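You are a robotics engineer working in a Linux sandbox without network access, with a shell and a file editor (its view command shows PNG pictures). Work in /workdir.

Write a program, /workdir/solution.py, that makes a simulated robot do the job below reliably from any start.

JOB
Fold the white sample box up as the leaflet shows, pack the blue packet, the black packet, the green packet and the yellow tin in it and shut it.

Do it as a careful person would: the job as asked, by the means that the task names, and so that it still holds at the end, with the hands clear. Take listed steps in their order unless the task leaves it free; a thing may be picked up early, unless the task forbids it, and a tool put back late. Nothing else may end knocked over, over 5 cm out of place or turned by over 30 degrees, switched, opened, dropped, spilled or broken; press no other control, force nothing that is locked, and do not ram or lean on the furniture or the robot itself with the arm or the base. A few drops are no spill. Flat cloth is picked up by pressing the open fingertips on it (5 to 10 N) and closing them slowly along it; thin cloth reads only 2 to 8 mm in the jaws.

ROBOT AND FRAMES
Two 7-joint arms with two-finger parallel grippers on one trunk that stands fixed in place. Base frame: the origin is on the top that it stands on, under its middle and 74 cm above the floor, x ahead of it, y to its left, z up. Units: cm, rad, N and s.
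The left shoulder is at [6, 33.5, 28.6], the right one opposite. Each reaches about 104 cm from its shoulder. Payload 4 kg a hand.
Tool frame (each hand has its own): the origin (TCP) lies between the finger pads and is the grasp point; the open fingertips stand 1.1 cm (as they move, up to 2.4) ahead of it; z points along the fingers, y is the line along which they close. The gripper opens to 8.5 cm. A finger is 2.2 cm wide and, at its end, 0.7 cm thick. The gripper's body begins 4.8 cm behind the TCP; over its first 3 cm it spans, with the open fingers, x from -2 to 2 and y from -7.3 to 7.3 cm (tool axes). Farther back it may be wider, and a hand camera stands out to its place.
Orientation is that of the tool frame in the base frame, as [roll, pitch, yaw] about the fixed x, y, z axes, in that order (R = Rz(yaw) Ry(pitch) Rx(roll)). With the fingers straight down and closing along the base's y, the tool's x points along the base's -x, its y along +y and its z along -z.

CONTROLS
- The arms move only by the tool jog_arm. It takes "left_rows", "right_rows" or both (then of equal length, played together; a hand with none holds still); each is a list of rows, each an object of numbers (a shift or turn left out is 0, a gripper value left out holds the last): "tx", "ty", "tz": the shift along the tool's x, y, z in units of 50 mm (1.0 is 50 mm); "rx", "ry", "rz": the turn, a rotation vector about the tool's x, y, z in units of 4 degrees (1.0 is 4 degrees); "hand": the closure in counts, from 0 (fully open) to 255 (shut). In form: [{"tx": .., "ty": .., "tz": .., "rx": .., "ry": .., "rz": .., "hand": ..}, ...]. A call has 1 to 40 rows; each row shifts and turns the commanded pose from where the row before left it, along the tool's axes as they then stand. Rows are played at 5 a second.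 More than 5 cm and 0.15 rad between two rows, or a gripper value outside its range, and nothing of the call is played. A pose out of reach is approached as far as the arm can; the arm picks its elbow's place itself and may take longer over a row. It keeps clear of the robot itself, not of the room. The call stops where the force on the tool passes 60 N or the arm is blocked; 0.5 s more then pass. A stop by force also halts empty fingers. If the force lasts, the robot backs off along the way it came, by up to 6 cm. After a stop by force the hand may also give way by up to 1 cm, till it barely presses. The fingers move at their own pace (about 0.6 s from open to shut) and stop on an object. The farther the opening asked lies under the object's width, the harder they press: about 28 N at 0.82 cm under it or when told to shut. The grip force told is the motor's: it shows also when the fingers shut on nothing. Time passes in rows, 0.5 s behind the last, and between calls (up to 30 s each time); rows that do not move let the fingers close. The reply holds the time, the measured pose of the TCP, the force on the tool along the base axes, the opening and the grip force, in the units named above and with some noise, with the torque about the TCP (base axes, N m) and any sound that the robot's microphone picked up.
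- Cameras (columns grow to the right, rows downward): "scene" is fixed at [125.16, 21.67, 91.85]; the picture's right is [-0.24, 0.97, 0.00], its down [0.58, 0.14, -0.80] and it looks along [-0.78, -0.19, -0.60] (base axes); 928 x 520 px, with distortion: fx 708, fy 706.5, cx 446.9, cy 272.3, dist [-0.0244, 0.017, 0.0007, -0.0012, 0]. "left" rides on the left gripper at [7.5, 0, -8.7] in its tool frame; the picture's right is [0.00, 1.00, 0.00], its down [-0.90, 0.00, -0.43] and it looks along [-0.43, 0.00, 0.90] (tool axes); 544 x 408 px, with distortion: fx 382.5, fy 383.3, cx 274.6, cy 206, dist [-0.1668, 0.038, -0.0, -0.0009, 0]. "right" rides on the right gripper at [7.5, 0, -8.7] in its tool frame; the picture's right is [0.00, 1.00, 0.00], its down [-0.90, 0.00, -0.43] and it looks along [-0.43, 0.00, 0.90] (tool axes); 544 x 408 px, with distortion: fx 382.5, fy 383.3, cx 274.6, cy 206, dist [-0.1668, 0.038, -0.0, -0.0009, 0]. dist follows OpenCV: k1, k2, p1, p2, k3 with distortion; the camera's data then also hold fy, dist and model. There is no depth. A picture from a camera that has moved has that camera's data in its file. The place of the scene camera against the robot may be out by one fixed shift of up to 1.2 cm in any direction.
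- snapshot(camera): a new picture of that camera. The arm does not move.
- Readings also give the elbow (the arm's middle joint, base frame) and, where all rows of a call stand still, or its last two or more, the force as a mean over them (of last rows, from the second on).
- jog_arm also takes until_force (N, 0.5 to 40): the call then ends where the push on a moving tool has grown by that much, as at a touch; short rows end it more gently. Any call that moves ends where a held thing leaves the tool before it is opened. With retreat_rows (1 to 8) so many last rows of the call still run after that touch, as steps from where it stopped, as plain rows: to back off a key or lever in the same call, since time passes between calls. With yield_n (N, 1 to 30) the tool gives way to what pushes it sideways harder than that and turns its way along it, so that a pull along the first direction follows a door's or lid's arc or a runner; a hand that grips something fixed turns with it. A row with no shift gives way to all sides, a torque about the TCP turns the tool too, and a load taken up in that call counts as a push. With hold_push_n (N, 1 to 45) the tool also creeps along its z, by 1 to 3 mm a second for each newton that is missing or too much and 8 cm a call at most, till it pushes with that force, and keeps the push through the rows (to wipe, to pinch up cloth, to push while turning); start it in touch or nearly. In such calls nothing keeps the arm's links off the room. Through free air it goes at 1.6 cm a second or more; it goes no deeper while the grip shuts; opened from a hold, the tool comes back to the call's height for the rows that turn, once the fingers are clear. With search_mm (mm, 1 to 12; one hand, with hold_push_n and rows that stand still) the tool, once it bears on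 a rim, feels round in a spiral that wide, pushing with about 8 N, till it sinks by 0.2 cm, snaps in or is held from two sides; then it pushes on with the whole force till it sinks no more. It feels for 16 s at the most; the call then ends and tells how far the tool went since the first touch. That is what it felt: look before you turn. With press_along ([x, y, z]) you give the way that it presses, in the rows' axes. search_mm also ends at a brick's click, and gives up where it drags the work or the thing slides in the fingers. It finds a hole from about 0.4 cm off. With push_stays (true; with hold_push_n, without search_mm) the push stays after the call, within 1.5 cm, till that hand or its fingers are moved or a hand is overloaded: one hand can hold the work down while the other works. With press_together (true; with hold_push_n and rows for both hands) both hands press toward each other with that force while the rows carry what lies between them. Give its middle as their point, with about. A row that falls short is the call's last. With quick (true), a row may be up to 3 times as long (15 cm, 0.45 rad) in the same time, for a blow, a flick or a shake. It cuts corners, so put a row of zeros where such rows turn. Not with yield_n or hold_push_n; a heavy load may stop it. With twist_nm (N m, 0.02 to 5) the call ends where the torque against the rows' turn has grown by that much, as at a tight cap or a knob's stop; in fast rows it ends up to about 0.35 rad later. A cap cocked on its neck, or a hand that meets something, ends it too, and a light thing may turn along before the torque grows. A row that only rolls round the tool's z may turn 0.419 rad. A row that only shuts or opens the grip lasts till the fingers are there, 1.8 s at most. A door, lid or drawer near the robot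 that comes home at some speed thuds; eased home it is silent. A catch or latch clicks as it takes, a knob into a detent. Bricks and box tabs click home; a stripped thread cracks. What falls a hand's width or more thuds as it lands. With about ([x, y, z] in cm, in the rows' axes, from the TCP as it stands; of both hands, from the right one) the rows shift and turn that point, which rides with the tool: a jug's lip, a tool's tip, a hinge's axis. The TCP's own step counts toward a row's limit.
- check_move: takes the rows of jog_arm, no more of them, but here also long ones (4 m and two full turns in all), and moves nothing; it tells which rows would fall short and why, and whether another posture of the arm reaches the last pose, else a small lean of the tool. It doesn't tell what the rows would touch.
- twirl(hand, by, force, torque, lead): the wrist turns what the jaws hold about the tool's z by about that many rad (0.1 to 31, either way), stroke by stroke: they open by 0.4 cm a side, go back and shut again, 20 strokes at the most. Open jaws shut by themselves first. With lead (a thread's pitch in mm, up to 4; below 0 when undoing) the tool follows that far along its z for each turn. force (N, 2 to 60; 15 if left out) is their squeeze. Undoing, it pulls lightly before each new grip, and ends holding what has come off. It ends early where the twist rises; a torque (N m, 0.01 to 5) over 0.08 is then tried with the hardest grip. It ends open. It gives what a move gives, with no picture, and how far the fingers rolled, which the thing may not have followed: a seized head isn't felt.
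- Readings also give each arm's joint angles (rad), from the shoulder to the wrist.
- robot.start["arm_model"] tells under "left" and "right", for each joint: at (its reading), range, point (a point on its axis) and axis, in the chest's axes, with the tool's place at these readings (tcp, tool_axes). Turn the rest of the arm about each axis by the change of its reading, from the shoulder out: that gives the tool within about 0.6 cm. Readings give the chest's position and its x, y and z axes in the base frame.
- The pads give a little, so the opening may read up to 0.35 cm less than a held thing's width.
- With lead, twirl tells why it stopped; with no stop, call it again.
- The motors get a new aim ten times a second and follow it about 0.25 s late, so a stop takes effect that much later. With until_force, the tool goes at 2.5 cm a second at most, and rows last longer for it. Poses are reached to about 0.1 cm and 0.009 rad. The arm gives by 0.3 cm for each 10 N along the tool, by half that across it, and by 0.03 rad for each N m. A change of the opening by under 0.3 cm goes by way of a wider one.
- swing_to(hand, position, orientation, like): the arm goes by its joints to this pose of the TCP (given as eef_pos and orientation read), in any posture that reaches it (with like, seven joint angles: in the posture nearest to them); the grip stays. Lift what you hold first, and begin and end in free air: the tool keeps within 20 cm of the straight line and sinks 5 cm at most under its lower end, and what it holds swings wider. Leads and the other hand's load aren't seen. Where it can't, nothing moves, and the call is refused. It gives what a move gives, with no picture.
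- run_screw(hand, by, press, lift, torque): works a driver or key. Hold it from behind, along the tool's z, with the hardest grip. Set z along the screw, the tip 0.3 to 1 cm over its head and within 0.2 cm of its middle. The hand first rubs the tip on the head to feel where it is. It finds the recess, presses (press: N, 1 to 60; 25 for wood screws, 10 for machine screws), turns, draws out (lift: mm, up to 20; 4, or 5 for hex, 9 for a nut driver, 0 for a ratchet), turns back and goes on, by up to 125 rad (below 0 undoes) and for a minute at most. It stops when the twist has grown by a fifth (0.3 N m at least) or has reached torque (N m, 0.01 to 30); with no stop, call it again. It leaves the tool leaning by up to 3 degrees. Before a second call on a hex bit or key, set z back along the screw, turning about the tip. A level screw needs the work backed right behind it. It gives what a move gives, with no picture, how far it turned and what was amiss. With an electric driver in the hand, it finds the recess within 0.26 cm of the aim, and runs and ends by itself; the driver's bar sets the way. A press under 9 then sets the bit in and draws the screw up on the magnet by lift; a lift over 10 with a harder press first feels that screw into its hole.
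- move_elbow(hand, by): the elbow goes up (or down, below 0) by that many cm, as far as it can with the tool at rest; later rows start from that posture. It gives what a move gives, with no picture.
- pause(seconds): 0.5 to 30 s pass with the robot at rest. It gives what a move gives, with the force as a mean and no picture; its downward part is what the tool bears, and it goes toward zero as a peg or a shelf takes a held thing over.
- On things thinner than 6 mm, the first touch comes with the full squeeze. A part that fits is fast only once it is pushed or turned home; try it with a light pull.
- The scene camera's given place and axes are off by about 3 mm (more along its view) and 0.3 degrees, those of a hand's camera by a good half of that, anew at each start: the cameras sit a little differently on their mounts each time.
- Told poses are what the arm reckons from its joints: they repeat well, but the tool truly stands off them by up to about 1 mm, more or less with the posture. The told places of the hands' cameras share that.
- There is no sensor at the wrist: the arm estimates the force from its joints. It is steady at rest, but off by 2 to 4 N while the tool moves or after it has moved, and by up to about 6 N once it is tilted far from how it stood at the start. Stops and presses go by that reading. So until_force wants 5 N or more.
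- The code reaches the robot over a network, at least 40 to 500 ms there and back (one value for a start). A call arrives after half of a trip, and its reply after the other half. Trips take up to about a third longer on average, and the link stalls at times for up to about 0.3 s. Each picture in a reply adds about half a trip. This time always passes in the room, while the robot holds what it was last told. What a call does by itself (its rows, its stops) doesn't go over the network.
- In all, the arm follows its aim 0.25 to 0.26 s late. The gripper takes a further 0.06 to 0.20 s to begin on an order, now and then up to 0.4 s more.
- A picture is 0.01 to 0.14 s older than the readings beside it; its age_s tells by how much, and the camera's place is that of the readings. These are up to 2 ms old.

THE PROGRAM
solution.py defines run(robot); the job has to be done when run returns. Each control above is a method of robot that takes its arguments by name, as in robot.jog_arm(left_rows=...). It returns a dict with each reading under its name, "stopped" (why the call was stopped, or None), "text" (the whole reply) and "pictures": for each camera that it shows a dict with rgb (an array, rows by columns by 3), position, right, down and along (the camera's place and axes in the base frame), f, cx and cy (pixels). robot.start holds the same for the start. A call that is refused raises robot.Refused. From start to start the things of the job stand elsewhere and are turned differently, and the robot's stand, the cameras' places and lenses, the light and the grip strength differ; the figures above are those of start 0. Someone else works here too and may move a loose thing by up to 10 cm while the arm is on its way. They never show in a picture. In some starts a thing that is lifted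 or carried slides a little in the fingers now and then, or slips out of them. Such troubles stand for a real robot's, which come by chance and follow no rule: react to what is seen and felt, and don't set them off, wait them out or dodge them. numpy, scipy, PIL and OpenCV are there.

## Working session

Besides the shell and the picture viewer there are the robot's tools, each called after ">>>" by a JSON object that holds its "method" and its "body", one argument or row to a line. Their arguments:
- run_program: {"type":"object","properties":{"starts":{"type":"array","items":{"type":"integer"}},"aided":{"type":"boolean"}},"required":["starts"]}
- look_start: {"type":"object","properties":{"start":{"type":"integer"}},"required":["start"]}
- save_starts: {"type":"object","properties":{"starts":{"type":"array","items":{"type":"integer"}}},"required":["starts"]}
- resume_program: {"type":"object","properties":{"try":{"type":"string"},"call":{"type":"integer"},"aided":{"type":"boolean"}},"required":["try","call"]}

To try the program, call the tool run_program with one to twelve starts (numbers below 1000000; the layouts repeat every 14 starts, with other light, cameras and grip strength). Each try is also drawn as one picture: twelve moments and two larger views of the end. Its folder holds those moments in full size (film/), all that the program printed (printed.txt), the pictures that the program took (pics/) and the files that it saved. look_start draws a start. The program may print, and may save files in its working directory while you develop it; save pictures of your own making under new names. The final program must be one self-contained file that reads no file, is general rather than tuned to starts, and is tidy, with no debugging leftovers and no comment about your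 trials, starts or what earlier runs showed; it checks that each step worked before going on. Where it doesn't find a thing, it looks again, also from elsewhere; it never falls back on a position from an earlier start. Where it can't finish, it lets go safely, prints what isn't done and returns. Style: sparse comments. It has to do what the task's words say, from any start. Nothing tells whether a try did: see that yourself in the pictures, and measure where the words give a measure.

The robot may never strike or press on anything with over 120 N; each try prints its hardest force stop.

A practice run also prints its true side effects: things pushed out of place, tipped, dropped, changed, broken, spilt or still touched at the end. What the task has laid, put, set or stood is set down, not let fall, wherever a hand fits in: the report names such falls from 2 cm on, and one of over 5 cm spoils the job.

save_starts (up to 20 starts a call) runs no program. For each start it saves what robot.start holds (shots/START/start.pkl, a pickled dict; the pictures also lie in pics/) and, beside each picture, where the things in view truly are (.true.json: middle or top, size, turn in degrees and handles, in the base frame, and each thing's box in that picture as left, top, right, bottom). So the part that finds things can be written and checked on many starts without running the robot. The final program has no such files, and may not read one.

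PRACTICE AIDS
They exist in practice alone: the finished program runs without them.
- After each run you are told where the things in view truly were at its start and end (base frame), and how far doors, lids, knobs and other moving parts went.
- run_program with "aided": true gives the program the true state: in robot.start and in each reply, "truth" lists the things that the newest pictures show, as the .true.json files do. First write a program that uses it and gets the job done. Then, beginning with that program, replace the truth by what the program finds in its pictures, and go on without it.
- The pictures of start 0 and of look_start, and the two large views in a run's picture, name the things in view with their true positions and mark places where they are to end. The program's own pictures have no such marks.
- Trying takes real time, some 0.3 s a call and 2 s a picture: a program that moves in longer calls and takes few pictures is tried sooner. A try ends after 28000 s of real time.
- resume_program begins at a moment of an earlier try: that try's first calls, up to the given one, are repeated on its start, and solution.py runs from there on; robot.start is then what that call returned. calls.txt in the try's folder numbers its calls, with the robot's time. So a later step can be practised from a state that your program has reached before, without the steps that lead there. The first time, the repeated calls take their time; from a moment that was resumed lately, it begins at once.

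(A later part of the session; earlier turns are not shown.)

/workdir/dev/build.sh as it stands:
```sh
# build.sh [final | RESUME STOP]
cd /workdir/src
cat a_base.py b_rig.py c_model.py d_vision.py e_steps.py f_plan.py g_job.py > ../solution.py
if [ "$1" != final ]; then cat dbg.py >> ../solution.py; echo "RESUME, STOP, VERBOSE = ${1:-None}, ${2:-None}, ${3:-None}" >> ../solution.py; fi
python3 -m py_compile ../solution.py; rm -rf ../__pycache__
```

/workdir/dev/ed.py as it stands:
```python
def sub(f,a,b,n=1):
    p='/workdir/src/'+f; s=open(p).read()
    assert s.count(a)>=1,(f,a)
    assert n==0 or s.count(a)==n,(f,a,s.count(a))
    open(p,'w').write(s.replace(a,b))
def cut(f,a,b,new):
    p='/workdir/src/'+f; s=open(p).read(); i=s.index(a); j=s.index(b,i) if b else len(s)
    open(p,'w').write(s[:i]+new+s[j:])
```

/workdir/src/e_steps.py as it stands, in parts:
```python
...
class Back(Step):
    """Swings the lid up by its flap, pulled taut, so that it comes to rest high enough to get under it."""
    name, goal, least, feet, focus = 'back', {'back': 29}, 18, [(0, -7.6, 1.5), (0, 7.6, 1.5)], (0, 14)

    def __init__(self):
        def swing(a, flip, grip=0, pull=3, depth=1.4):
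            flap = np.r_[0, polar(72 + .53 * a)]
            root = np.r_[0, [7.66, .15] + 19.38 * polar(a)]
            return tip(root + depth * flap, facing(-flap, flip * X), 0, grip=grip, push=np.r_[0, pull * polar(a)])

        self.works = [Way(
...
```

```bash
cd /workdir; cat src/d_vision.py
```

```text
# ---------------------------------------------------------------- seeing

GRID_ORIGIN, GRID_SHAPE = np.array([-30., -90.]), (130, 180)
WOOD = np.array([.11, -.11])  # log(red/green), log(blue/green) of light wood against white
GROUND = np.dstack([*(np.indices(GRID_SHAPE) + GRID_ORIGIN[:, None, None]), np.zeros(GRID_SHAPE)])


def ramp(value, start, end):
    return np.clip((value - start) / (end - start), 0, 1)


def fill(mask, outline, label=1):
    cv2.fillConvexPoly(mask, np.round(np.clip(outline, -2e4, 2e4) * 16).astype(np.int32), label, cv2.LINE_8, 4)


def grow(mask, by):
    return cv2.distanceTransform((mask == 0).astype(np.uint8), cv2.DIST_L2, 5) <= by


def on_grid(outlines):
    mask = np.zeros(GRID_SHAPE, np.uint8)
    for outline in outlines:
        fill(mask, cv2.convexHull((outline[:, :2] - GRID_ORIGIN)[:, ::-1].astype(np.float32))[:, 0])
    return mask > 0


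def from_grid(grid, points):
    return ndimage.map_coordinates(grid, np.moveaxis(points[..., :2] - GRID_ORIGIN, -1, 0), order=1, mode='nearest')


class View:
    """An undistorted picture with the robot masked out and its colours measured against white."""

    def __init__(self, camera, picture, bodies, room=None):
        self.camera, self.eye = camera, np.array(picture['position'], float)
        self.axes = np.array([picture[k] for k in ('right', 'down', 'along')], float)
        rgb = cv2.GaussianBlur(np.asarray(picture['rgb'], np.float32), (0, 0), .8)
        self.shape = rgb.shape[:2]
        self.centre, self.f = np.array([picture['cx'], picture['cy']]), picture['f'] * .94
        lens = [np.array([[fx, 0, self.centre[0]], [0, fy, self.centre[1]], [0, 0, 1]])
                for fx, fy in ((picture['f'], picture.get('fy', picture['f'])), (self.f, self.f))]
        rgb = cv2.undistort(rgb, lens[0], np.array(picture.get('dist', [0] * 5), float), None, lens[1])
        self.bright = rgb.max(-1)
        self.chroma = np.log((rgb[..., ::2] + 6) / (rgb[..., 1:2] + 6))
        dip = cv2.morphologyEx(self.bright, cv2.MORPH_BLACKHAT, np.ones((9, 9), np.uint8))
        self.valid = ndimage.binary_erosion(self.bright > 0, iterations=2) & ~self.robot_mask(bodies)
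        self.open = self.valid & ~room.hides(self) if room else self.valid
        self.lines = cv2.GaussianBlur(dip / (dip + self.bright + 20) * self.open, (0, 0), 1)

    def robot_mask(self, bodies):
        mask = np.zeros(self.shape, np.uint8)
        for hand, centres in bodies.items():
            count = 6 if hand == self.camera else len(RADII)
            for centre, radius in zip(centres[:count], RADII):
                depth = (centre - self.eye) @ self.axes[2]
                if depth > radius + 1:
                    cv2.circle(mask, tuple(int(c) for c in self.project(centre)),
                               int(self.f * (radius + (.35 if hand == self.camera else 1.5)) / depth), 1, -1)
        return mask > 0

    def balance(self, white, level):
        """warm is 0 on card and 1 on the table top; tint is the colour across that direction."""
        self.level = level
        washed_out = .42 * ramp(self.bright[..., None], 225, 255)
        relative = (self.chroma - white) / (WOOD @ WOOD) / (1 - washed_out)
        self.warm, self.tint = relative @ WOOD, relative @ [-WOOD[1], WOOD[0]]
        self.lit, self.tone = ramp(self.bright / level, .2, .35), np.log(self.bright / level + .12, dtype=np.float32)
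        off_white = np.hypot(np.maximum(self.warm, -.5 * self.warm), .7 * self.tint)
        self.card = ((1 - 2 * ramp(off_white, .3, .7)) * self.lit * self.open).astype(np.float32)
        self.shaded_card = np.maximum(self.card, -.25 * ramp(self.bright / level, .6, .8) * (self.card < 0), dtype=np.float32)
        woody = (self.warm > .66) & (self.warm < 2.2) & (abs(self.tint) < .6) & (self.lit > .5) & self.valid
        count, labels = cv2.connectedComponents(cv2.morphologyEx(np.uint8(woody), cv2.MORPH_OPEN, np.ones((4, 4))))
        self.table = (np.bincount(labels.ravel(), self.warm.ravel() - .77, count) > 0)[labels] & (labels > 0)

    def project(self, points):
        d = (points - self.eye) @ self.axes.T
        return self.centre + self.f * d[..., :2] / np.maximum(d[..., 2:], .5)

    def sample(self, image, points):
        uv = self.project(points).astype(np.float32)
        return cv2.remap(image.astype(np.float32), uv[..., 0], uv[..., 1], cv2.INTER_LINEAR)

    def box_mask(self, place, shape):
        """1 on the box, 2 on outer faces that stand up: the table's light tints those."""
        mask, eye = np.zeros(self.shape, np.uint8), to_local(place, self.eye)
        faces = [(mid, normal, np.sign((eye - mid[0]) @ normal)) for mid, normal in shape.values()]
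        for label in (1, 2):
            for mid, normal, side in faces:
                if label == 1 + (side < 0 and normal[2] > -.5):
                    fill(mask, self.project(to_base(place, mid + normal * CARD / 2 * side)), label)
        return mask

    def thing_mask(self, name, place):
        mask = np.zeros(self.shape, np.uint8)
        fill(mask, cv2.convexHull(self.project(solid(name, place)).astype(np.float32))[:, 0])
        return mask

    def contrast(self, name, place):
        """How much of the outline of a packet's top shows as an edge, 0 to 1."""
        half, u = np.array(THINGS[name][:2]) / 2, np.linspace(-.85, .85, 9)
        rims = [np.array([(*corner, THINGS[name][2]) for s in SIGNS for t in u for corner in ((s * a, t * b), (t * a, s * b))])
                for a, b in (half - .2, half + .2)]
        inside, outside = self.sample(self.tone, to_base(place, rims))
        return ramp(abs(outside - inside), .03, .25).mean()

    def colour(self, name):
        """How well each pixel has the colour of a thing, 0 to 1."""
        warm, tint = self.warm, self.tint
        if 'blue' in name:
            likeness = ramp(-warm, .6, 1.3) * ramp(warm / np.minimum(tint, -.01), .9, 1.5)
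        elif 'green' in name:
            likeness = ramp(-tint, .6, 1.2) * ramp(-warm / np.maximum(-tint, .01), -.35, -.15) * ramp(warm - tint, 0, .3)
        elif 'yellow' in name:
            likeness = ramp(warm, 1.7, 2.3) * ramp(tint / np.maximum(warm, .01), -1.15, -.9) * ramp(-tint, .3, .6)
        else:
            sharp = abs(cv2.Laplacian(cv2.GaussianBlur(self.tone, (0, 0), 1), cv2.CV_32F)) > .05  # shadows are soft
            dark = ramp(self.bright / self.level, .62, .42) * ramp(np.hypot(warm, tint), .9, .6) * self.valid
            return dark * (.3 + .7 * grow(sharp, .7 * self.f / self.eye[2]))
        return likeness * ramp(self.bright / self.level, .12, .22) * self.valid


def guess_white(views):
    """A camera's white and its brightness, from the pair of colours that white things and wood make."""
    chroma = np.concatenate([v.chroma[v.valid & (v.bright > 90)][::5] for v in views])
    bright = np.concatenate([v.bright[v.valid & (v.bright > 90)][::5] for v in views])
    counts = ndimage.gaussian_filter(np.histogram2d(*chroma.T, 80, [(-.4, .4)] * 2, weights=bright ** 3)[0], 1.5)
    wood = np.roll(counts, np.round(-100 * WOOD).astype(int), (0, 1))
    white = np.array(np.unravel_index((np.sqrt(counts) * wood).argmax(), counts.shape)) / 100 - .395
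    return white, np.percentile(bright[norm(chroma - white) < .06], 80)


def climb(score, start, steps, rounds):
    """Pattern search with halving steps."""
    at, steps = np.array(start, float), np.array(steps, float)
    best = score(at)
    for _ in range(rounds):
        for _ in range(8):
            before = best
            for move in np.r_[np.diag(steps), -np.diag(steps)]:
                value = score(at + move) if move.any() else best
                if value > best:
                    at, best = at + move, value
            if best == before:
                break
        steps /= 2
    return at, best


def overlap(image, mask):
    return cv2.mean(image, mask)[0] * cv2.countNonZero(mask)


def search(evidence, outlines, yaws, rim):
    """Per grid cell, the best match of a shape against its rim, and the yaw of that match."""
    half = int(max(norm(o[:, :2]).max() for o in outlines) + rim) + 2
    scores = []
    for yaw in yaws:
        mask = np.zeros((8 * half + 4, 8 * half + 4), np.uint8)
        for outline in outlines:
            fill(mask, to_base((half + .375, half + .375, yaw), outline)[:, 1::-1] * 4)
        ring = grow(mask > 0, 4 * rim) & (mask == 0)
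        kernel = cv2.resize((mask / mask.sum() - ring / ring.sum()), (2 * half + 1,) * 2, interpolation=cv2.INTER_AREA)
        scores.append(cv2.filter2D(evidence.astype(float), -1, 16 * kernel, borderType=cv2.BORDER_CONSTANT))
    return np.max(scores, 0), np.array(yaws)[np.argmax(scores, 0)]


def peaks(scores, yaws, count, spacing):
    scores = scores.copy()
    for _ in range(count):
        cell = np.unravel_index(scores.argmax(), GRID_SHAPE)
        yield np.r_[GROUND[cell][:2], yaws[cell]]
        scores[norm(GROUND - GROUND[cell]) < spacing] = -9


def mosaic(views, image, height):
    seen = sum(v.sample(v.valid, GROUND + height * Z) for v in views)
    return sum(v.sample(image(v), GROUND + height * Z) for v in views) / (seen + .3)


def weight(view, place):
    """Makes pixel counts comparable between views; the hands' cameras are the better calibrated."""
    return (norm(view.eye - place * [1, 1, 0]) / view.f) ** 2 * (.15 if view.camera == 'scene' else 1)


def fit_box(views, place, angles, loose=(), step=1.):
    """Fits the box's silhouette and cut edges: its place, the angles of the hinges named in loose, and a score."""
    weights = [weight(v, place) for v in views]
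    angles, expected, middle = dict(angles), angles, box_middle(angles)

    def covered(at, shape):
        masks = [v.box_mask(at, shape) for v in views]
        return sum(w * (overlap(v.card, mask & 1) + overlap(v.shaded_card, mask & 2))
                   for v, w, mask in zip(views, weights, masks))

    def slide(at, first, rounds):
        shape = panels(angles)

        def placed(move):
            yaw = at[2] + move[2]
            return np.r_[(to_base(at, middle + [*move[:2], 0]) - to_base((0, 0, yaw), middle))[:2], yaw]
        return placed(climb(lambda move: covered(placed(move), shape), (0, 0, 0), first * np.array([1, 1, 3]), rounds)[0])

    def rate(name, angle):
        shape = panels({**angles, name: angle})
        edge = edge_points(shape[name][0], .25)
        edge = to_base(place, edge[edge[:, 2] > max(edge[:, 2].max() - 1.2, 1.5)])
        lines = sum(v.sample(v.lines, edge[None]).sum() for v in views if v.camera != 'scene' and len(edge))
        return covered(place, shape) + .5 * lines - .01 * abs(angle - expected.get(name, 0))

    for _ in range(4):
        place, before = slide(place, step, int(np.log2(step / .05)) + 1), dict(angles)
        for name in loose:
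            coarse = max(range(0, 106, 3), key=lambda a: rate(name, a))
            angles[name] = max(range(coarse - 2, coarse + 3), key=lambda a: rate(name, a))
        if all(abs(angles[name] - before.get(name, 0)) < 6 for name in loose):
            break
    place = slide(place, .2, 3) if loose else place
    return place, angles, covered(place, panels(angles))


def box_match(views, place, angles):
    """Share of the outline that the pictures confirm, and the area of card that they show."""
    shape, good, total, area = panels(angles), 0, 1e-6, 0
    for v in views:
        labels, w = v.box_mask(place, shape), weight(v, place)
        mask, px = labels > 0, v.f / norm(v.eye - place * [1, 1, 0])
        inside, outside = grow(~mask, 1.5 * px) & ~grow(~mask, .3 * px), grow(mask, 1.5 * px) & ~grow(mask, .3 * px)
        votes = np.r_[v.card[inside & (labels == 1)], -v.card[outside]]
        good, total, area = good + w * votes[votes > 0].sum(), total + w * abs(votes).sum(), area + w * (v.card[mask] > 0).sum()
    return good / total, area


def find_box(views, angles, where=True, yaws=range(0, 360, 5)):
    outlines = [mid for mid, _ in panels(angles).values()]
    scores, yaws = search(mosaic(views, lambda v: v.card, CARD), outlines, yaws, 3)
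    fits = [fit_box(views, place, angles)[0] for place in peaks(np.where(where, scores, -9), yaws, 3, 5)]
    return max(fits, key=lambda place: box_match(views, place, angles)[0])


def displaced(a, b):
    return max(norm(a[:2] - b[:2]), abs(wrap(a[2] - b[2])) / 5)


def in_view(views, name, place):
    return [v for v in views if v.sample(v.valid, solid(name, place)[None]).mean() > .85]


def thing_evidence(view, name, box):
    """Positive on the thing's colour and on glare, negative on table, box and other colours."""
    colour = view.colour(name)
    grey = ramp(np.hypot(np.maximum(view.warm, -.5 * view.warm), view.tint), .6, .35) * view.valid
    glare = grey * ~grow(view.box_mask(box[0], panels(box[1])) > 0, 2)
    plain = view.valid * ramp(view.bright / view.level, .12, .25)
    return np.maximum(colour, .4 * glare) - plain * (1 - np.maximum(colour, glare)), colour


def fit_thing(views, name, place, box, step=.8, turns=(0, 45, 90, 135)):
    """Returns the fitted place and how well shape and colour agree, 0 to 1."""
    place = np.array(place, float)
    views = in_view(views, name, place)
    if not views:
        return place, 0
    maps = [thing_evidence(v, name, box) for v in views]
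    images, weights = [m[0].astype(np.float32) for m in maps], [weight(v, place) for v in views]

    def score(at):
        return sum(w * overlap(image, v.thing_mask(name, at)) + (12 * v.contrast(name, at) if 'black' in name else 0)
                   for v, image, w in zip(views, images, weights))
    turns, scale = ((0,), np.array([1, 1, 0])) if 'tin' in name else (turns, np.array([1, 1, 15]))
    place = max((climb(score, place + [0, 0, t], step * scale, 2) for t in turns), key=lambda fit: fit[1])[0]
    place = climb(score, place, .2 * scale, 3)[0]
    marks = []
    for v, (image, colour) in zip(views, maps):
        mask, px = v.thing_mask(name, place) > 0, v.f / norm(v.eye - place * [1, 1, 0])
        ring = grow(mask, 1.2 * px) & ~grow(mask, .4 * px)
        inside, around = (cv2.mean(np.dstack([image > 0, image > .2, colour]), m.astype(np.uint8)) for m in (mask, ring))
        marks.append((inside[0] - around[1], inside[2]))
    shape, colour = np.average(marks, 0, weights)
    return place, shape * ramp(colour, 0, .25)


def find_thing(views, name, box, where):
    """The best match for a thing among the grid cells in where."""
    def image(v):
        evidence, colour = thing_evidence(v, name, box)
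        return np.maximum(evidence, 0) * .5 + colour
    scores, yaws = search(mosaic(views, image, 1.2), [solid(name, np.zeros(3))[:len(footprint(name))]],
                          range(0, 180, 30), 2)
    remote = norm(GROUND[..., :2] - box[0][:2]) / 400
    fits = [fit_thing(views, name, place, box) for place in peaks(scores - remote - 9 * ~where, yaws, 4, 5)]
    fits = [(place, quality * (from_grid(grow(where, 1) * 1., place[None])[0] > .5)) for place, quality in fits]
    return max(fits, key=lambda fit: fit[1] - norm(fit[0][:2] - box[0][:2]) / 300)


class Room:
    """What stands around the work. Space is free where a camera saw table or floor through it."""
    LEVELS = np.arange(0, 29, 2.)

    def __init__(self, views, blank, things):
        shape = panels({})
        loose = on_grid([solid(*thing) for thing in things.items()])
        cleared = grow(on_grid([to_base(blank, mid) for mid, _ in shape.values()]), 1.5) | grow(loose, 2.5)
        vivid = np.concatenate([np.arctan2(v.tint, v.warm)[v.valid & (np.hypot(v.warm, v.tint) > 2.5)] for v in views])
        hue = np.median(vivid)
        floors = [v.valid & (np.hypot(v.warm, v.tint) > 2) & (abs(np.arctan2(v.tint, v.warm) - hue) < .25) for v in views]
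        bare = []
        for v, floor in zip(views, floors):
            card = v.box_mask(blank, shape) > 0
            rim = grow(card, 9) & ~grow(card, 4) & v.valid
            if ((v.warm < .5) & ~floor & rim).sum() > .06 * rim.sum():
                card[:] = False
            seen = v.table | floor | card & (v.card > 0)
            bare.append(ndimage.binary_erosion(ndimage.binary_closing(seen, iterations=3), iterations=2))
        columns = from_columns(GROUND) < 1.5
        table = sum(v.sample(v.table, GROUND) > .5 for v in views)
        floor = sum(v.sample(floor, GROUND) > .5 for v, floor in zip(views, floors))
        wood = ndimage.binary_opening((table > 2 * floor) & ~cleared, iterations=2)
        labels = ndimage.label(ndimage.binary_closing(wood | cleared, iterations=2) & (wood | (floor == 0)))[0]
        top = wood & (labels == np.bincount(labels[cleared & (labels > 0)]).argmax())
        self.top = ndimage.binary_fill_holes(on_grid([GROUND[top | loose]]) & (floor <= table))
        self.inland = ndimage.distance_transform_edt(self.top) - ndimage.distance_transform_edt(~self.top)
        layers = []
        for z in self.LEVELS:
            hidden = sum(v.sample(image, GROUND + z * Z) > .5 for v, image in zip(views, bare)) == 0
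            if z == 0:
                hidden = ndimage.binary_opening(hidden & ~cleared & ~columns & (self.inland > -3), np.ones((2, 2)))
            else:
                hidden &= grow(layers[-1], 1.5) & ~columns & ~(cleared & (z < 9))
            layers.append(hidden)
        self.solid = np.dstack(layers)
        self.roomy = (ndimage.uniform_filter(layers[0] * 1., 13) < .45) & (self.inland > -1) & ~columns
        self.distance = ndimage.distance_transform_edt(~self.solid, sampling=(1, 1, 2))

    def free(self, points):
        """Distance to the nearest fixed thing other than the table top and the robot."""
        index = np.concatenate([points[..., :2] - GRID_ORIGIN, points[..., 2:] / 2], -1)
        distance = ndimage.map_coordinates(self.distance, np.moveaxis(index, -1, 0), order=1, mode='nearest')
        return np.hypot(distance, np.maximum(points[..., 2] - self.LEVELS[-1], 0))

    def clearance(self, centres):
        own = from_columns(centres[..., :-1, :]) - RADII[:-1]
        return np.minimum((self.free(centres) - RADII).min(-1), own.min(-1))

    def hides(self, view):
        """Pixels that show a fixed thing or the robot's stand."""
        v, u = np.mgrid[3.5:view.shape[0]:8, 3.5:view.shape[1]:8]
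        rays = np.dstack([(u - view.centre[0]) / view.f, (v - view.centre[1]) / view.f, 1 + 0 * u]) @ view.axes
        heights = np.arange(.5, min(view.eye[2], 60), 1.5)[:, None, None, None]
        points = view.eye + rays * (heights - view.eye[2]) / np.minimum(rays[..., 2:], -.05)
        hit = (np.minimum(self.free(points), from_columns(points)) < .8).any(0)
        return cv2.resize(hit.astype(np.uint8), view.shape[::-1], interpolation=cv2.INTER_NEAREST) > 0
```

```bash
cd /workdir/src; python3 - <<'E'
exec(open('../dev/ed.py').read())
sub('e_steps.py', "'back', {'back': 29}, 18,", "'back', {'back': 25, 'flap': 58}, 18,")
E
sh ../dev/build.sh; cd ../dev; (timeout 3000 python3 t4.py 0 1 4 5 8 10 11 12 > o1.txt 2>&1 &); sleep 1; tail -3 ../solution.py
```

```text
    except Exception: log(traceback.format_exc()); raise
    log('END', '%.0fr' % (time.time() - T0), true_angles())
RESUME, STOP, VERBOSE = None, None, None
```

>>> {"method": "run_program", "body": {
  "starts": [9,10,11,12,13,7],
  "aided": true
}}

```text
start 9: the program ran to its end; ended at 1075 s after 397 calls; force stops 0; side effects: none; picture: runs/049_start9/film.png
truly, at the start (base frame, cm): white sample box middle [50.6, 11.6, 0.2], turned 160.0 degrees; blue packet middle [59.3, 45.4, 1.0], turned -92.0 degrees; white sample box inside top [50.6, 11.4, 0.3], turned 160.0 degrees; black packet middle [52.9, 36.4, 0.9], turned 36.0 degrees; green packet middle [32.2, 41.6, 1.0], turned -13.0 degrees; yellow tin middle [50.1, 53.6, 0.9], turned -165.0 degrees; leaflet middle [19.9, -4.7, 13.3], turned 92.0 degrees; white sample box right back ear middle [36.6, 5.8, 0.2], turned to 0.0 degrees (shut 90.0, open 0.0); white sample box right lid wing middle [34.3, -4.1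, 0.2], turned to 0.0 degrees (shut 90.0, open 0.0); white sample box back wall middle [47.2, 2.0, 0.2], turned to -0.0 degrees (shut 90.0, open 0.0); white sample box lid middle [43.9, -7.2, 0.2], turned to -0.0 degrees (shut 90.0, open 0.0); white sample box right side middle [40.1, 15.4, 0.2], turned to -0.0 degrees (shut 90.0, open 0.0); white sample box lid flap middle [40.8, -15.9, 0.2], turned to 0.0 degrees (shut 90.0, open 0.0); white sample box left back ear middle [57.7, -1.8, 0.2], turned to 0.0 degrees (shut 90.0, open 0.0); white sample box left lid wing middle [53.4, -10.9, 0.2], turned to 0.0 degrees (shut 90.0, open 0.0); white sample box right front ear middle [43.5, 25.0, 0.2], turned to -0.0 degrees (shut 90.0, open 0.0)
truly, at the end (base frame, cm): white sample box wall top middle [44.6, 27.0, 5.3], turned to 84.2 degrees (shut 90.0, open 0.0); black nozzle holder middle [37.0, -43.0, 2.6], turned -90.0 degrees; red suction cup middle [43.0, -34.0, 0.9], turned -90.0 degrees; white sample box front wall middle [44.5, 27.3, 2.7], turned to 89.5 degrees (shut 90.0, open 0.0); green seal ring middle [49.0, -43.0, 1.5], turned -90.0 degrees; white sample box inner wall middle [44.8, 26.7, 2.8], turned to 94.9 degrees (shut 90.0, open 0.0); seal rest middle [49.0, -43.0, 0.8], turned 90.0 degrees; white sample box lid middle [47.4, 19.5, 5.2], turned to 93.0 degrees (shut 90.0, open 0.0); white sample box left lid wing middle [54.8, 22.6, 3.2], turned to 95.6 degrees (shut 90.0, open 0.0); white sample box right lid wing middle [39.8, 16.9, 3.2], turned to 93.6 degrees (shut 90.0, open 0.0); white sample box left side middle [55.3, 23.2, 2.7], turned to 89.4 degrees (shut 90.0, open 0.0); white sample box right side middle [39.1, 17.1, 2.7], turned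 to 89.4 degrees (shut 90.0, open 0.0); grey end plate middle [41.0, -64.0, 1.8], turned 90.0 degrees
truly, parts that move: white sample box right back ear turns from 90 (shut) to 0 (open) degrees: 0 at the start, -26.6 to 155.9 on the way, 89.4 at the end; white sample box right lid wing turns from 90 (shut) to 0 (open) degrees: 0 at the start, 0 to 166 on the way, 93.6 at the end; white sample box back wall turns from 90 (shut) to 0 (open) degrees: -0 at the start, -0.3 to 90.5 on the way, 87.6 at the end; white sample box lid turns from 90 (shut) to 0 (open) degrees: -0 at the start, -0.3 to 93 on the way, 93 at the end; white sample box right side turns from 90 (shut) to 0 (open) degrees: -0 at the start, -0 to 145.9 on the way, 89.4 at the end; white sample box lid flap turns from 90 (shut) to 0 (open) degrees: 0 at the start, 0 to 113.5 on the way, 86.8 at the end; white sample box left back ear turns from 90 (shut) to 0 (open) degrees: 0 at the start, -27.3 to 152.7 on the way, 89.4 at the end; white sample box left lid wing turns from 90 (shut) to 0 (open) degrees: 0 at the start, 0 to 169.3 on the way, 95.6 at the end

start 10: the program ran to its end; ended at 1118 s after 422 calls; force stops 0; side effects: none; picture: runs/049_start10/film.png
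truly, at the start (base frame, cm): white sample box middle [12.2, -15.3, 0.2], turned 145.0 degrees; blue packet middle [39.7, 2.4, 1.0], turned 106.0 degrees; white sample box inside top [12.1, -15.4, 0.3], turned 145.0 degrees; black packet middle [4.0, 10.5, 0.9], turned -104.0 degrees; green packet middle [32.0, 9.2, 1.0], turned 93.0 degrees; yellow tin middle [26.0, 16.2, 0.9], turned 25.0 degrees; white sample box left front ear middle [27.2, -13.4, 0.2], turned to -0.0 degrees (shut 90.0, open 0.0); white sample box left side middle [21.3, -21.8, 0.2], turned to 0.0 degrees (shut 90.0, open 0.0); white sample box inner wall middle [21.4, -2.2, 0.2], turned to -0.0 degrees (shut 90.0, open 0.0); white sample box wall top middle [19.7, -4.6, 0.2], turned to -0.0 degrees (shut 90.0, open 0.0); white sample box left back ear middle [15.4, -30.1, 0.2], turned to 0.0 degrees (shut 90.0, open 0.0); white sample box front wall middle [18.1, -6.9, 0.2], turned to -0.0 degrees (shut 90.0, open 0.0)
truly, at the end (base frame, cm): white sample box middle [41.1, 4.2, 0.2], turned 177.0 degrees; white sample box wall top middle [41.5, 11.6, 5.3], turned to 78.4 degrees (shut 90.0, open 0.0)
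truly, parts that move: white sample box left front ear turns from 90 (shut) to 0 (open) degrees: -0 at the start, -24.8 to 153.8 on the way, 89.6 at the end; white sample box left side turns from 90 (shut) to 0 (open) degrees: 0 at the start, 0 to 145.2 on the way, 89.4 at the end; white sample box inner wall turns from 90 (shut) to 0 (open) degrees: -0 at the start, -0 to 122.1 on the way, 100.6 at the end; white sample box wall top turns from 90 (shut) to 0 (open) degrees: -0 at the start, -0 to 82.6 on the way, 78.4 at the end; white sample box left back ear turns from 90 (shut) to 0 (open) degrees: 0 at the start, -24.8 to 153.3 on the way, 89.4 at the end; white sample box front wall turns from 90 (shut) to 0 (open) degrees: -0 at the start, -0.1 to 90.9 on the way, 89.6 at the end; white sample box back wall turns from 90 (shut) to 0 (open) degrees: -0 at the start, -0.3 to 90.5 on the way, 87.8 at the end; white sample box right side turns from 90 (shut) to 0 (open) degrees: -0 at the start, -0 to 146.9 on the way, 89.4 at the end

start 11: the program ran to its end; ended at 1417 s after 478 calls; force stops 0; side effects: none; picture: runs/049_start11/film.png
truly, at the start (base frame, cm): white sample box middle [19.9, -7.7, 0.2], turned -161.0 degrees; blue packet middle [28.6, 16.1, 1.0], turned 104.0 degrees; white sample box inside top [19.9, -7.9, 0.3], turned -161.0 degrees; black packet middle [27.9, 28.1, 0.9], turned -35.0 degrees; green packet middle [1.5, 24.2, 1.0], turned -175.0 degrees; yellow tin middle [17.9, 22.7, 0.9], turned 78.0 degrees; white sample box left side middle [30.5, -4.1, 0.2], turned to 0.0 degrees (shut 90.0, open 0.0); white sample box left front ear middle [27.2, 5.6, 0.2], turned to -0.0 degrees (shut 90.0,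 open 0.0); white sample box left back ear middle [33.8, -13.8, 0.2], turned to 0.0 degrees (shut 90.0, open 0.0); white sample box front wall middle [16.6, 2.0, 0.2], turned to -0.0 degrees (shut 90.0, open 0.0); white sample box wall top middle [15.7, 4.7, 0.2], turned to -0.0 degrees (shut 90.0, open 0.0); white sample box back wall middle [23.2, -17.4, 0.2], turned to -0.0 degrees (shut 90.0, open 0.0); white sample box inner wall middle [14.8, 7.4, 0.2], turned to -0.0 degrees (shut 90.0, open 0.0); white sample box left lid wing middle [36.0, -23.6, 0.2], turned to 0.0 degrees (shut 90.0, open 0.0); white sample box lid middle [26.3, -26.6, 0.2], turned to -0.0 degrees (shut 90.0, open 0.0); white sample box right side middle [9.3, -11.3, 0.2], turned to -0.0 degrees (shut 90.0, open 0.0)
truly, at the end (base frame, cm): white sample box middle [25.3, -26.6, 0.2], turned -120.0 degrees; blue packet middle [26.9, -23.5, 1.3], turned 149.0 degrees; white sample box inside top [25.4, -26.7, 0.3], turned -120.0 degrees; black packet middle [28.1, -31.8, 1.2], turned -30.0 degrees; green packet middle [23.0, -28.7, 1.3], turned -30.0 degrees; yellow tin middle [31.6, -27.1, 1.2], turned 49.0 degrees; white sample box lid flap middle [48.2, -40.0, 7.7], turned to 50.5 degrees (shut 90.0, open 0.0); white sample box right lid wing middle [37.5, -43.0, 4.8], turned to 95.9 degrees (shut 90.0, open 0.0); white sample box lid middle [42.0, -36.4, 2.9], turned to 22.9 degrees (shut 90.0, open 0.0); white sample box left lid wing middle [45.7, -29.2, 4.9], turned to 93.7 degrees (shut 90.0, open 0.0); white sample box right back ear middle [29.2, -36.0, 2.9], turned to 73.0 degrees (shut 90.0, open 0.0); white sample box left back ear middle [35.4, -25.4, 2.9], turned to 74.0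 degrees (shut 90.0, open 0.0); white sample box back wall middle [34.1, -31.7, 0.2], turned to -0.0 degrees (shut 90.0, open 0.0); white sample box right side middle [20.8, -34.2, 2.7], turned to 85.6 degrees (shut 90.0, open 0.0); white sample box left side middle [29.8, -19.0, 2.7], turned to 86.1 degrees (shut 90.0, open 0.0); white sample box inner wall middle [17.4, -21.9, 5.1], turned to 69.6 degrees (shut 90.0, open 0.0)
truly, parts that move: white sample box left side turns from 90 (shut) to 0 (open) degrees: 0 at the start, 0 to 146.8 on the way, 86.1 at the end; white sample box left front ear turns from 90 (shut) to 0 (open) degrees: -0 at the start, -27.9 to 151.5 on the way, 83.8 at the end; white sample box left back ear turns from 90 (shut) to 0 (open) degrees: 0 at the start, -27.9 to 152.3 on the way, 74 at the end; white sample box front wall turns from 90 (shut) to 0 (open) degrees: -0 at the start, -0.4 to 90.7 on the way, 41 at the end; white sample box wall top turns from 90 (shut) to 0 (open) degrees: -0 at the start, -1 to 82.7 on the way, 48.3 at the end; white sample box back wall turns from 90 (shut) to 0 (open) degrees: -0 at the start, -0.6 to 3 on the way, -0 at the end; white sample box inner wall turns from 90 (shut) to 0 (open) degrees: -0 at the start, -0 to 120.8 on the way, 69.6 at the end; white sample box left lid wing turns from 90 (shut) to 0 (open) degrees: 0 at the start, 0 to 165.6 on the way, 93.7 at the end

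start 12: the program ran to its end; ended at 1499 s after 518 calls; force stops 0; side effects: kit box on the floor; kit nozzles on the floor; picture: runs/049_start12/film.png
truly, at the start (base frame, cm): white sample box middle [10.7, -12.7, 0.2], turned 142.0 degrees; blue packet middle [33.4, -12.9, 1.0], turned -136.0 degrees; white sample box inside top [10.6, -12.8, 0.3], turned 142.0 degrees; black packet middle [12.2, 11.3, 0.9], turned -162.0 degrees; green packet middle [26.6, 7.0, 1.0], turned -69.0 degrees; yellow tin middle [35.1, -2.1, 0.9], turned 135.0 degrees; white sample box inner wall middle [20.5, -0.1, 0.2], turned to -0.0 degrees (shut 90.0, open 0.0); white sample box wall top middle [18.8, -2.3, 0.2], turned to -0.0 degrees (shut 90.0, open 0.0); white sample box left front ear middle [25.9, -11.4, 0.2], turned to -0.0 degrees (shut 90.0, open 0.0); white sample box front wall middle [17.0, -4.6, 0.2], turned to -0.0 degrees (shut 90.0, open 0.0)
truly, at the end (base frame, cm): white sample box middle [35.2, -46.0, -73.8], turned 15.0 degrees; blue packet middle [54.0, -26.2, -73.0], turned 18.0 degrees; white sample box inside top [35.2, -45.8, -73.7], turned 15.0 degrees; black packet middle [32.0, -17.7, 0.9], turned -172.0 degrees; green packet middle [-0.1, 11.9, 1.0], turned -151.0 degrees; yellow tin middle [7.8, 12.0, 0.9], turned 135.0 degrees
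truly, parts that move: white sample box inner wall turns from 90 (shut) to 0 (open) degrees: -0 at the start, -0 to 122.2 on the way, 98.1 at the end; white sample box wall top turns from 90 (shut) to 0 (open) degrees: -0 at the start, -0 to 81.5 on the way, 81 at the end; white sample box left front ear turns from 90 (shut) to 0 (open) degrees: -0 at the start, -27.9 to 152.6 on the way, 89.6 at the end; white sample box front wall turns from 90 (shut) to 0 (open) degrees: -0 at the start, -0.1 to 90.8 on the way, 89.5 at the end; white sample box left side turns from 90 (shut) to 0 (open) degrees: 0 at the start, 0 to 146.7 on the way, 88.7 at the end; white sample box left back ear turns from 90 (shut) to 0 (open) degrees: 0 at the start, -27.9 to 151.9 on the way, 84.1 at the end; white sample box back wall turns from 90 (shut) to 0 (open) degrees: -0 at the start, -3.1 to 0.4 on the way, -2.1 at the end; white sample box lid turns from 90 (shut) to 0 (open) degrees: -0 at the start, -0.6 to 0.2 on the way, -0.6 at the end

start 13: the program ran to its end; ended at 955 s after 361 calls; force stops 0; side effects: none; picture: runs/049_start13/film.png
truly, at the start (base frame, cm): white sample box middle [47.9, 13.3, 0.2], turned -173.0 degrees; blue packet middle [37.2, 46.2, 1.0], turned -60.0 degrees; white sample box inside top [48.0, 13.1, 0.3], turned -173.0 degrees; black packet middle [45.3, 37.4, 0.9], turned -130.0 degrees; green packet middle [55.3, 44.0, 1.0], turned 177.0 degrees; yellow tin middle [57.2, 52.9, 0.9], turned -38.0 degrees; leaflet middle [17.4, 0.6, 13.3], turned 92.0 degrees; white sample box right back ear middle [38.1, 1.8, 0.2], turned to 0.0 degrees (shut 90.0, open 0.0); white sample box right side middle [36.8, 11.9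, 0.2], turned to -0.0 degrees (shut 90.0, open 0.0); white sample box right lid wing middle [40.3, -8.1, 0.2], turned to 0.0 degrees (shut 90.0, open 0.0); white sample box back wall middle [49.2, 3.1, 0.2], turned to -0.0 degrees (shut 90.0, open 0.0); white sample box lid middle [50.4, -6.5, 0.2], turned to -0.0 degrees (shut 90.0, open 0.0); white sample box inner wall middle [46.0, 29.1, 0.2], turned to -0.0 degrees (shut 90.0, open 0.0); white sample box right front ear middle [35.6, 22.1, 0.2], turned to -0.0 degrees (shut 90.0, open 0.0); white sample box wall top middle [46.3, 26.3, 0.2], turned to -0.0 degrees (shut 90.0, open 0.0); white sample box left back ear middle [60.3, 4.5, 0.2], turned to 0.0 degrees (shut 90.0, open 0.0)
truly, at the end (base frame, cm): white sample box middle [55.8, 3.2, 0.2], turned 177.0 degrees; black nozzle holder middle [37.0, -43.0, 2.6], turned -90.0 degrees; red suction cup middle [43.0, -34.0, 0.9], turned -90.0 degrees; green seal ring middle [49.0, -43.0, 1.5], turned -90.0 degrees; seal rest middle [49.0, -43.0, 0.8], turned 90.0 degrees; grey end plate middle [41.0, -64.0, 1.8], turned 90.0 degrees
truly, parts that move: white sample box right back ear turns from 90 (shut) to 0 (open) degrees: 0 at the start, -29.6 to 151.9 on the way, 89.6 at the end; white sample box right side turns from 90 (shut) to 0 (open) degrees: -0 at the start, -0 to 147.3 on the way, 89.3 at the end; white sample box right lid wing turns from 90 (shut) to 0 (open) degrees: 0 at the start, 0 to 168.7 on the way, 94.3 at the end; white sample box back wall turns from 90 (shut) to 0 (open) degrees: -0 at the start, -0.4 to 90.5 on the way, 89.9 at the end; white sample box lid turns from 90 (shut) to 0 (open) degrees: -0 at the start, -0.3 to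 90.6 on the way, 90.6 at the end; white sample box inner wall turns from 90 (shut) to 0 (open) degrees: -0 at the start, -0 to 121.5 on the way, 97.6 at the end; white sample box right front ear turns from 90 (shut) to 0 (open) degrees: -0 at the start, -29.7 to 152.6 on the way, 89.6 at the end; white sample box wall top turns from 90 (shut) to 0 (open) degrees: -0 at the start, -0 to 85.7 on the way, 81.5 at the end

start 7: the program ran to its end; ended at 1003 s after 380 calls; force stops 0; side effects: none; picture: runs/049_start7/film.png
truly, at the start (base frame, cm): white sample box middle [52.2, 13.5, 0.2], turned 177.0 degrees; blue packet middle [45.0, 42.5, 1.0], turned 176.0 degrees; white sample box inside top [52.2, 13.3, 0.3], turned 177.0 degrees; black packet middle [42.9, 56.3, 0.9], turned 22.0 degrees; green packet middle [53.5, 51.1, 1.0], turned 156.0 degrees; yellow tin middle [61.8, 44.5, 0.9], turned -1.0 degrees; white sample box right back ear middle [40.5, 3.9, 0.2], turned to 0.0 degrees (shut 90.0, open 0.0); leaflet middle [16.5, -5.2, 13.3], turned 90.0 degrees; white sample box right lid wing middle [41.1, -6.2, 0.2], turned to 0.0 degrees (shut 90.0, open 0.0); white sample box right side middle [41.0, 14.0, 0.2], turned to -0.0 degrees (shut 90.0, open 0.0); white sample box back wall middle [51.7, 3.3, 0.2], turned to -0.0 degrees (shut 90.0, open 0.0); white sample box lid middle [51.2, -6.4, 0.2], turned to -0.0 degrees (shut 90.0, open 0.0); white sample box inner wall middle [53.0, 29.4, 0.2], turned to -0.0 degrees (shut 90.0, open 0.0); white sample box right front ear middle [41.5, 24.3, 0.2], turned to -0.0 degrees (shut 90.0, open 0.0); white sample box wall top middle [52.9, 26.6, 0.2], turned to -0.0 degrees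 (shut 90.0, open 0.0); white sample box lid flap middle [50.8, -15.6, 0.2], turned to 0.0 degrees (shut 90.0, open 0.0)
truly, at the end (base frame, cm): white sample box middle [53.3, -4.7, 0.2], turned 176.0 degrees; blue packet middle [56.6, -2.3, 1.3], turned 87.0 degrees; white sample box inside top [53.3, -4.9, 0.3], turned 176.0 degrees; black packet middle [49.9, -7.3, 1.2], turned 86.0 degrees; green packet middle [50.4, -1.0, 1.3], turned -94.0 degrees; yellow tin middle [55.9, -8.9, 1.2], turned -95.0 degrees; black nozzle holder middle [37.0, -43.0, 2.6], turned -90.0 degrees; red suction cup middle [43.0, -34.0, 0.9], turned -90.0 degrees; green seal ring middle [49.0, -43.0, 1.5], turned -90.0 degrees; seal rest middle [49.0, -43.0, 0.8], turned 90.0 degrees; grey end plate middle [41.0, -64.0, 1.8], turned 90.0 degrees
truly, parts that move: white sample box right back ear turns from 90 (shut) to 0 (open) degrees: 0 at the start, -30 to 151.8 on the way, 89.6 at the end; white sample box right lid wing turns from 90 (shut) to 0 (open) degrees: 0 at the start, 0 to 168 on the way, 94.1 at the end; white sample box right side turns from 90 (shut) to 0 (open) degrees: -0 at the start, -0 to 147.4 on the way, 89.3 at the end; white sample box back wall turns from 90 (shut) to 0 (open) degrees: -0 at the start, -0.1 to 90.5 on the way, 89.8 at the end; white sample box lid turns from 90 (shut) to 0 (open) degrees: -0 at the start, -0.3 to 91 on the way, 91 at the end; white sample box inner wall turns from 90 (shut) to 0 (open) degrees: -0 at the start, -0 to 119.9 on the way, 97.2 at the end; white sample box right front ear turns from 90 (shut) to 0 (open) degrees: -0 at the start, -30.1 to 153.7 on the way, 89.6 at the end; white sample box wall top turns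 from 90 (shut) to 0 (open) degrees: -0 at the start, -0.1 to 85.9 on the way, 82 at the end
```

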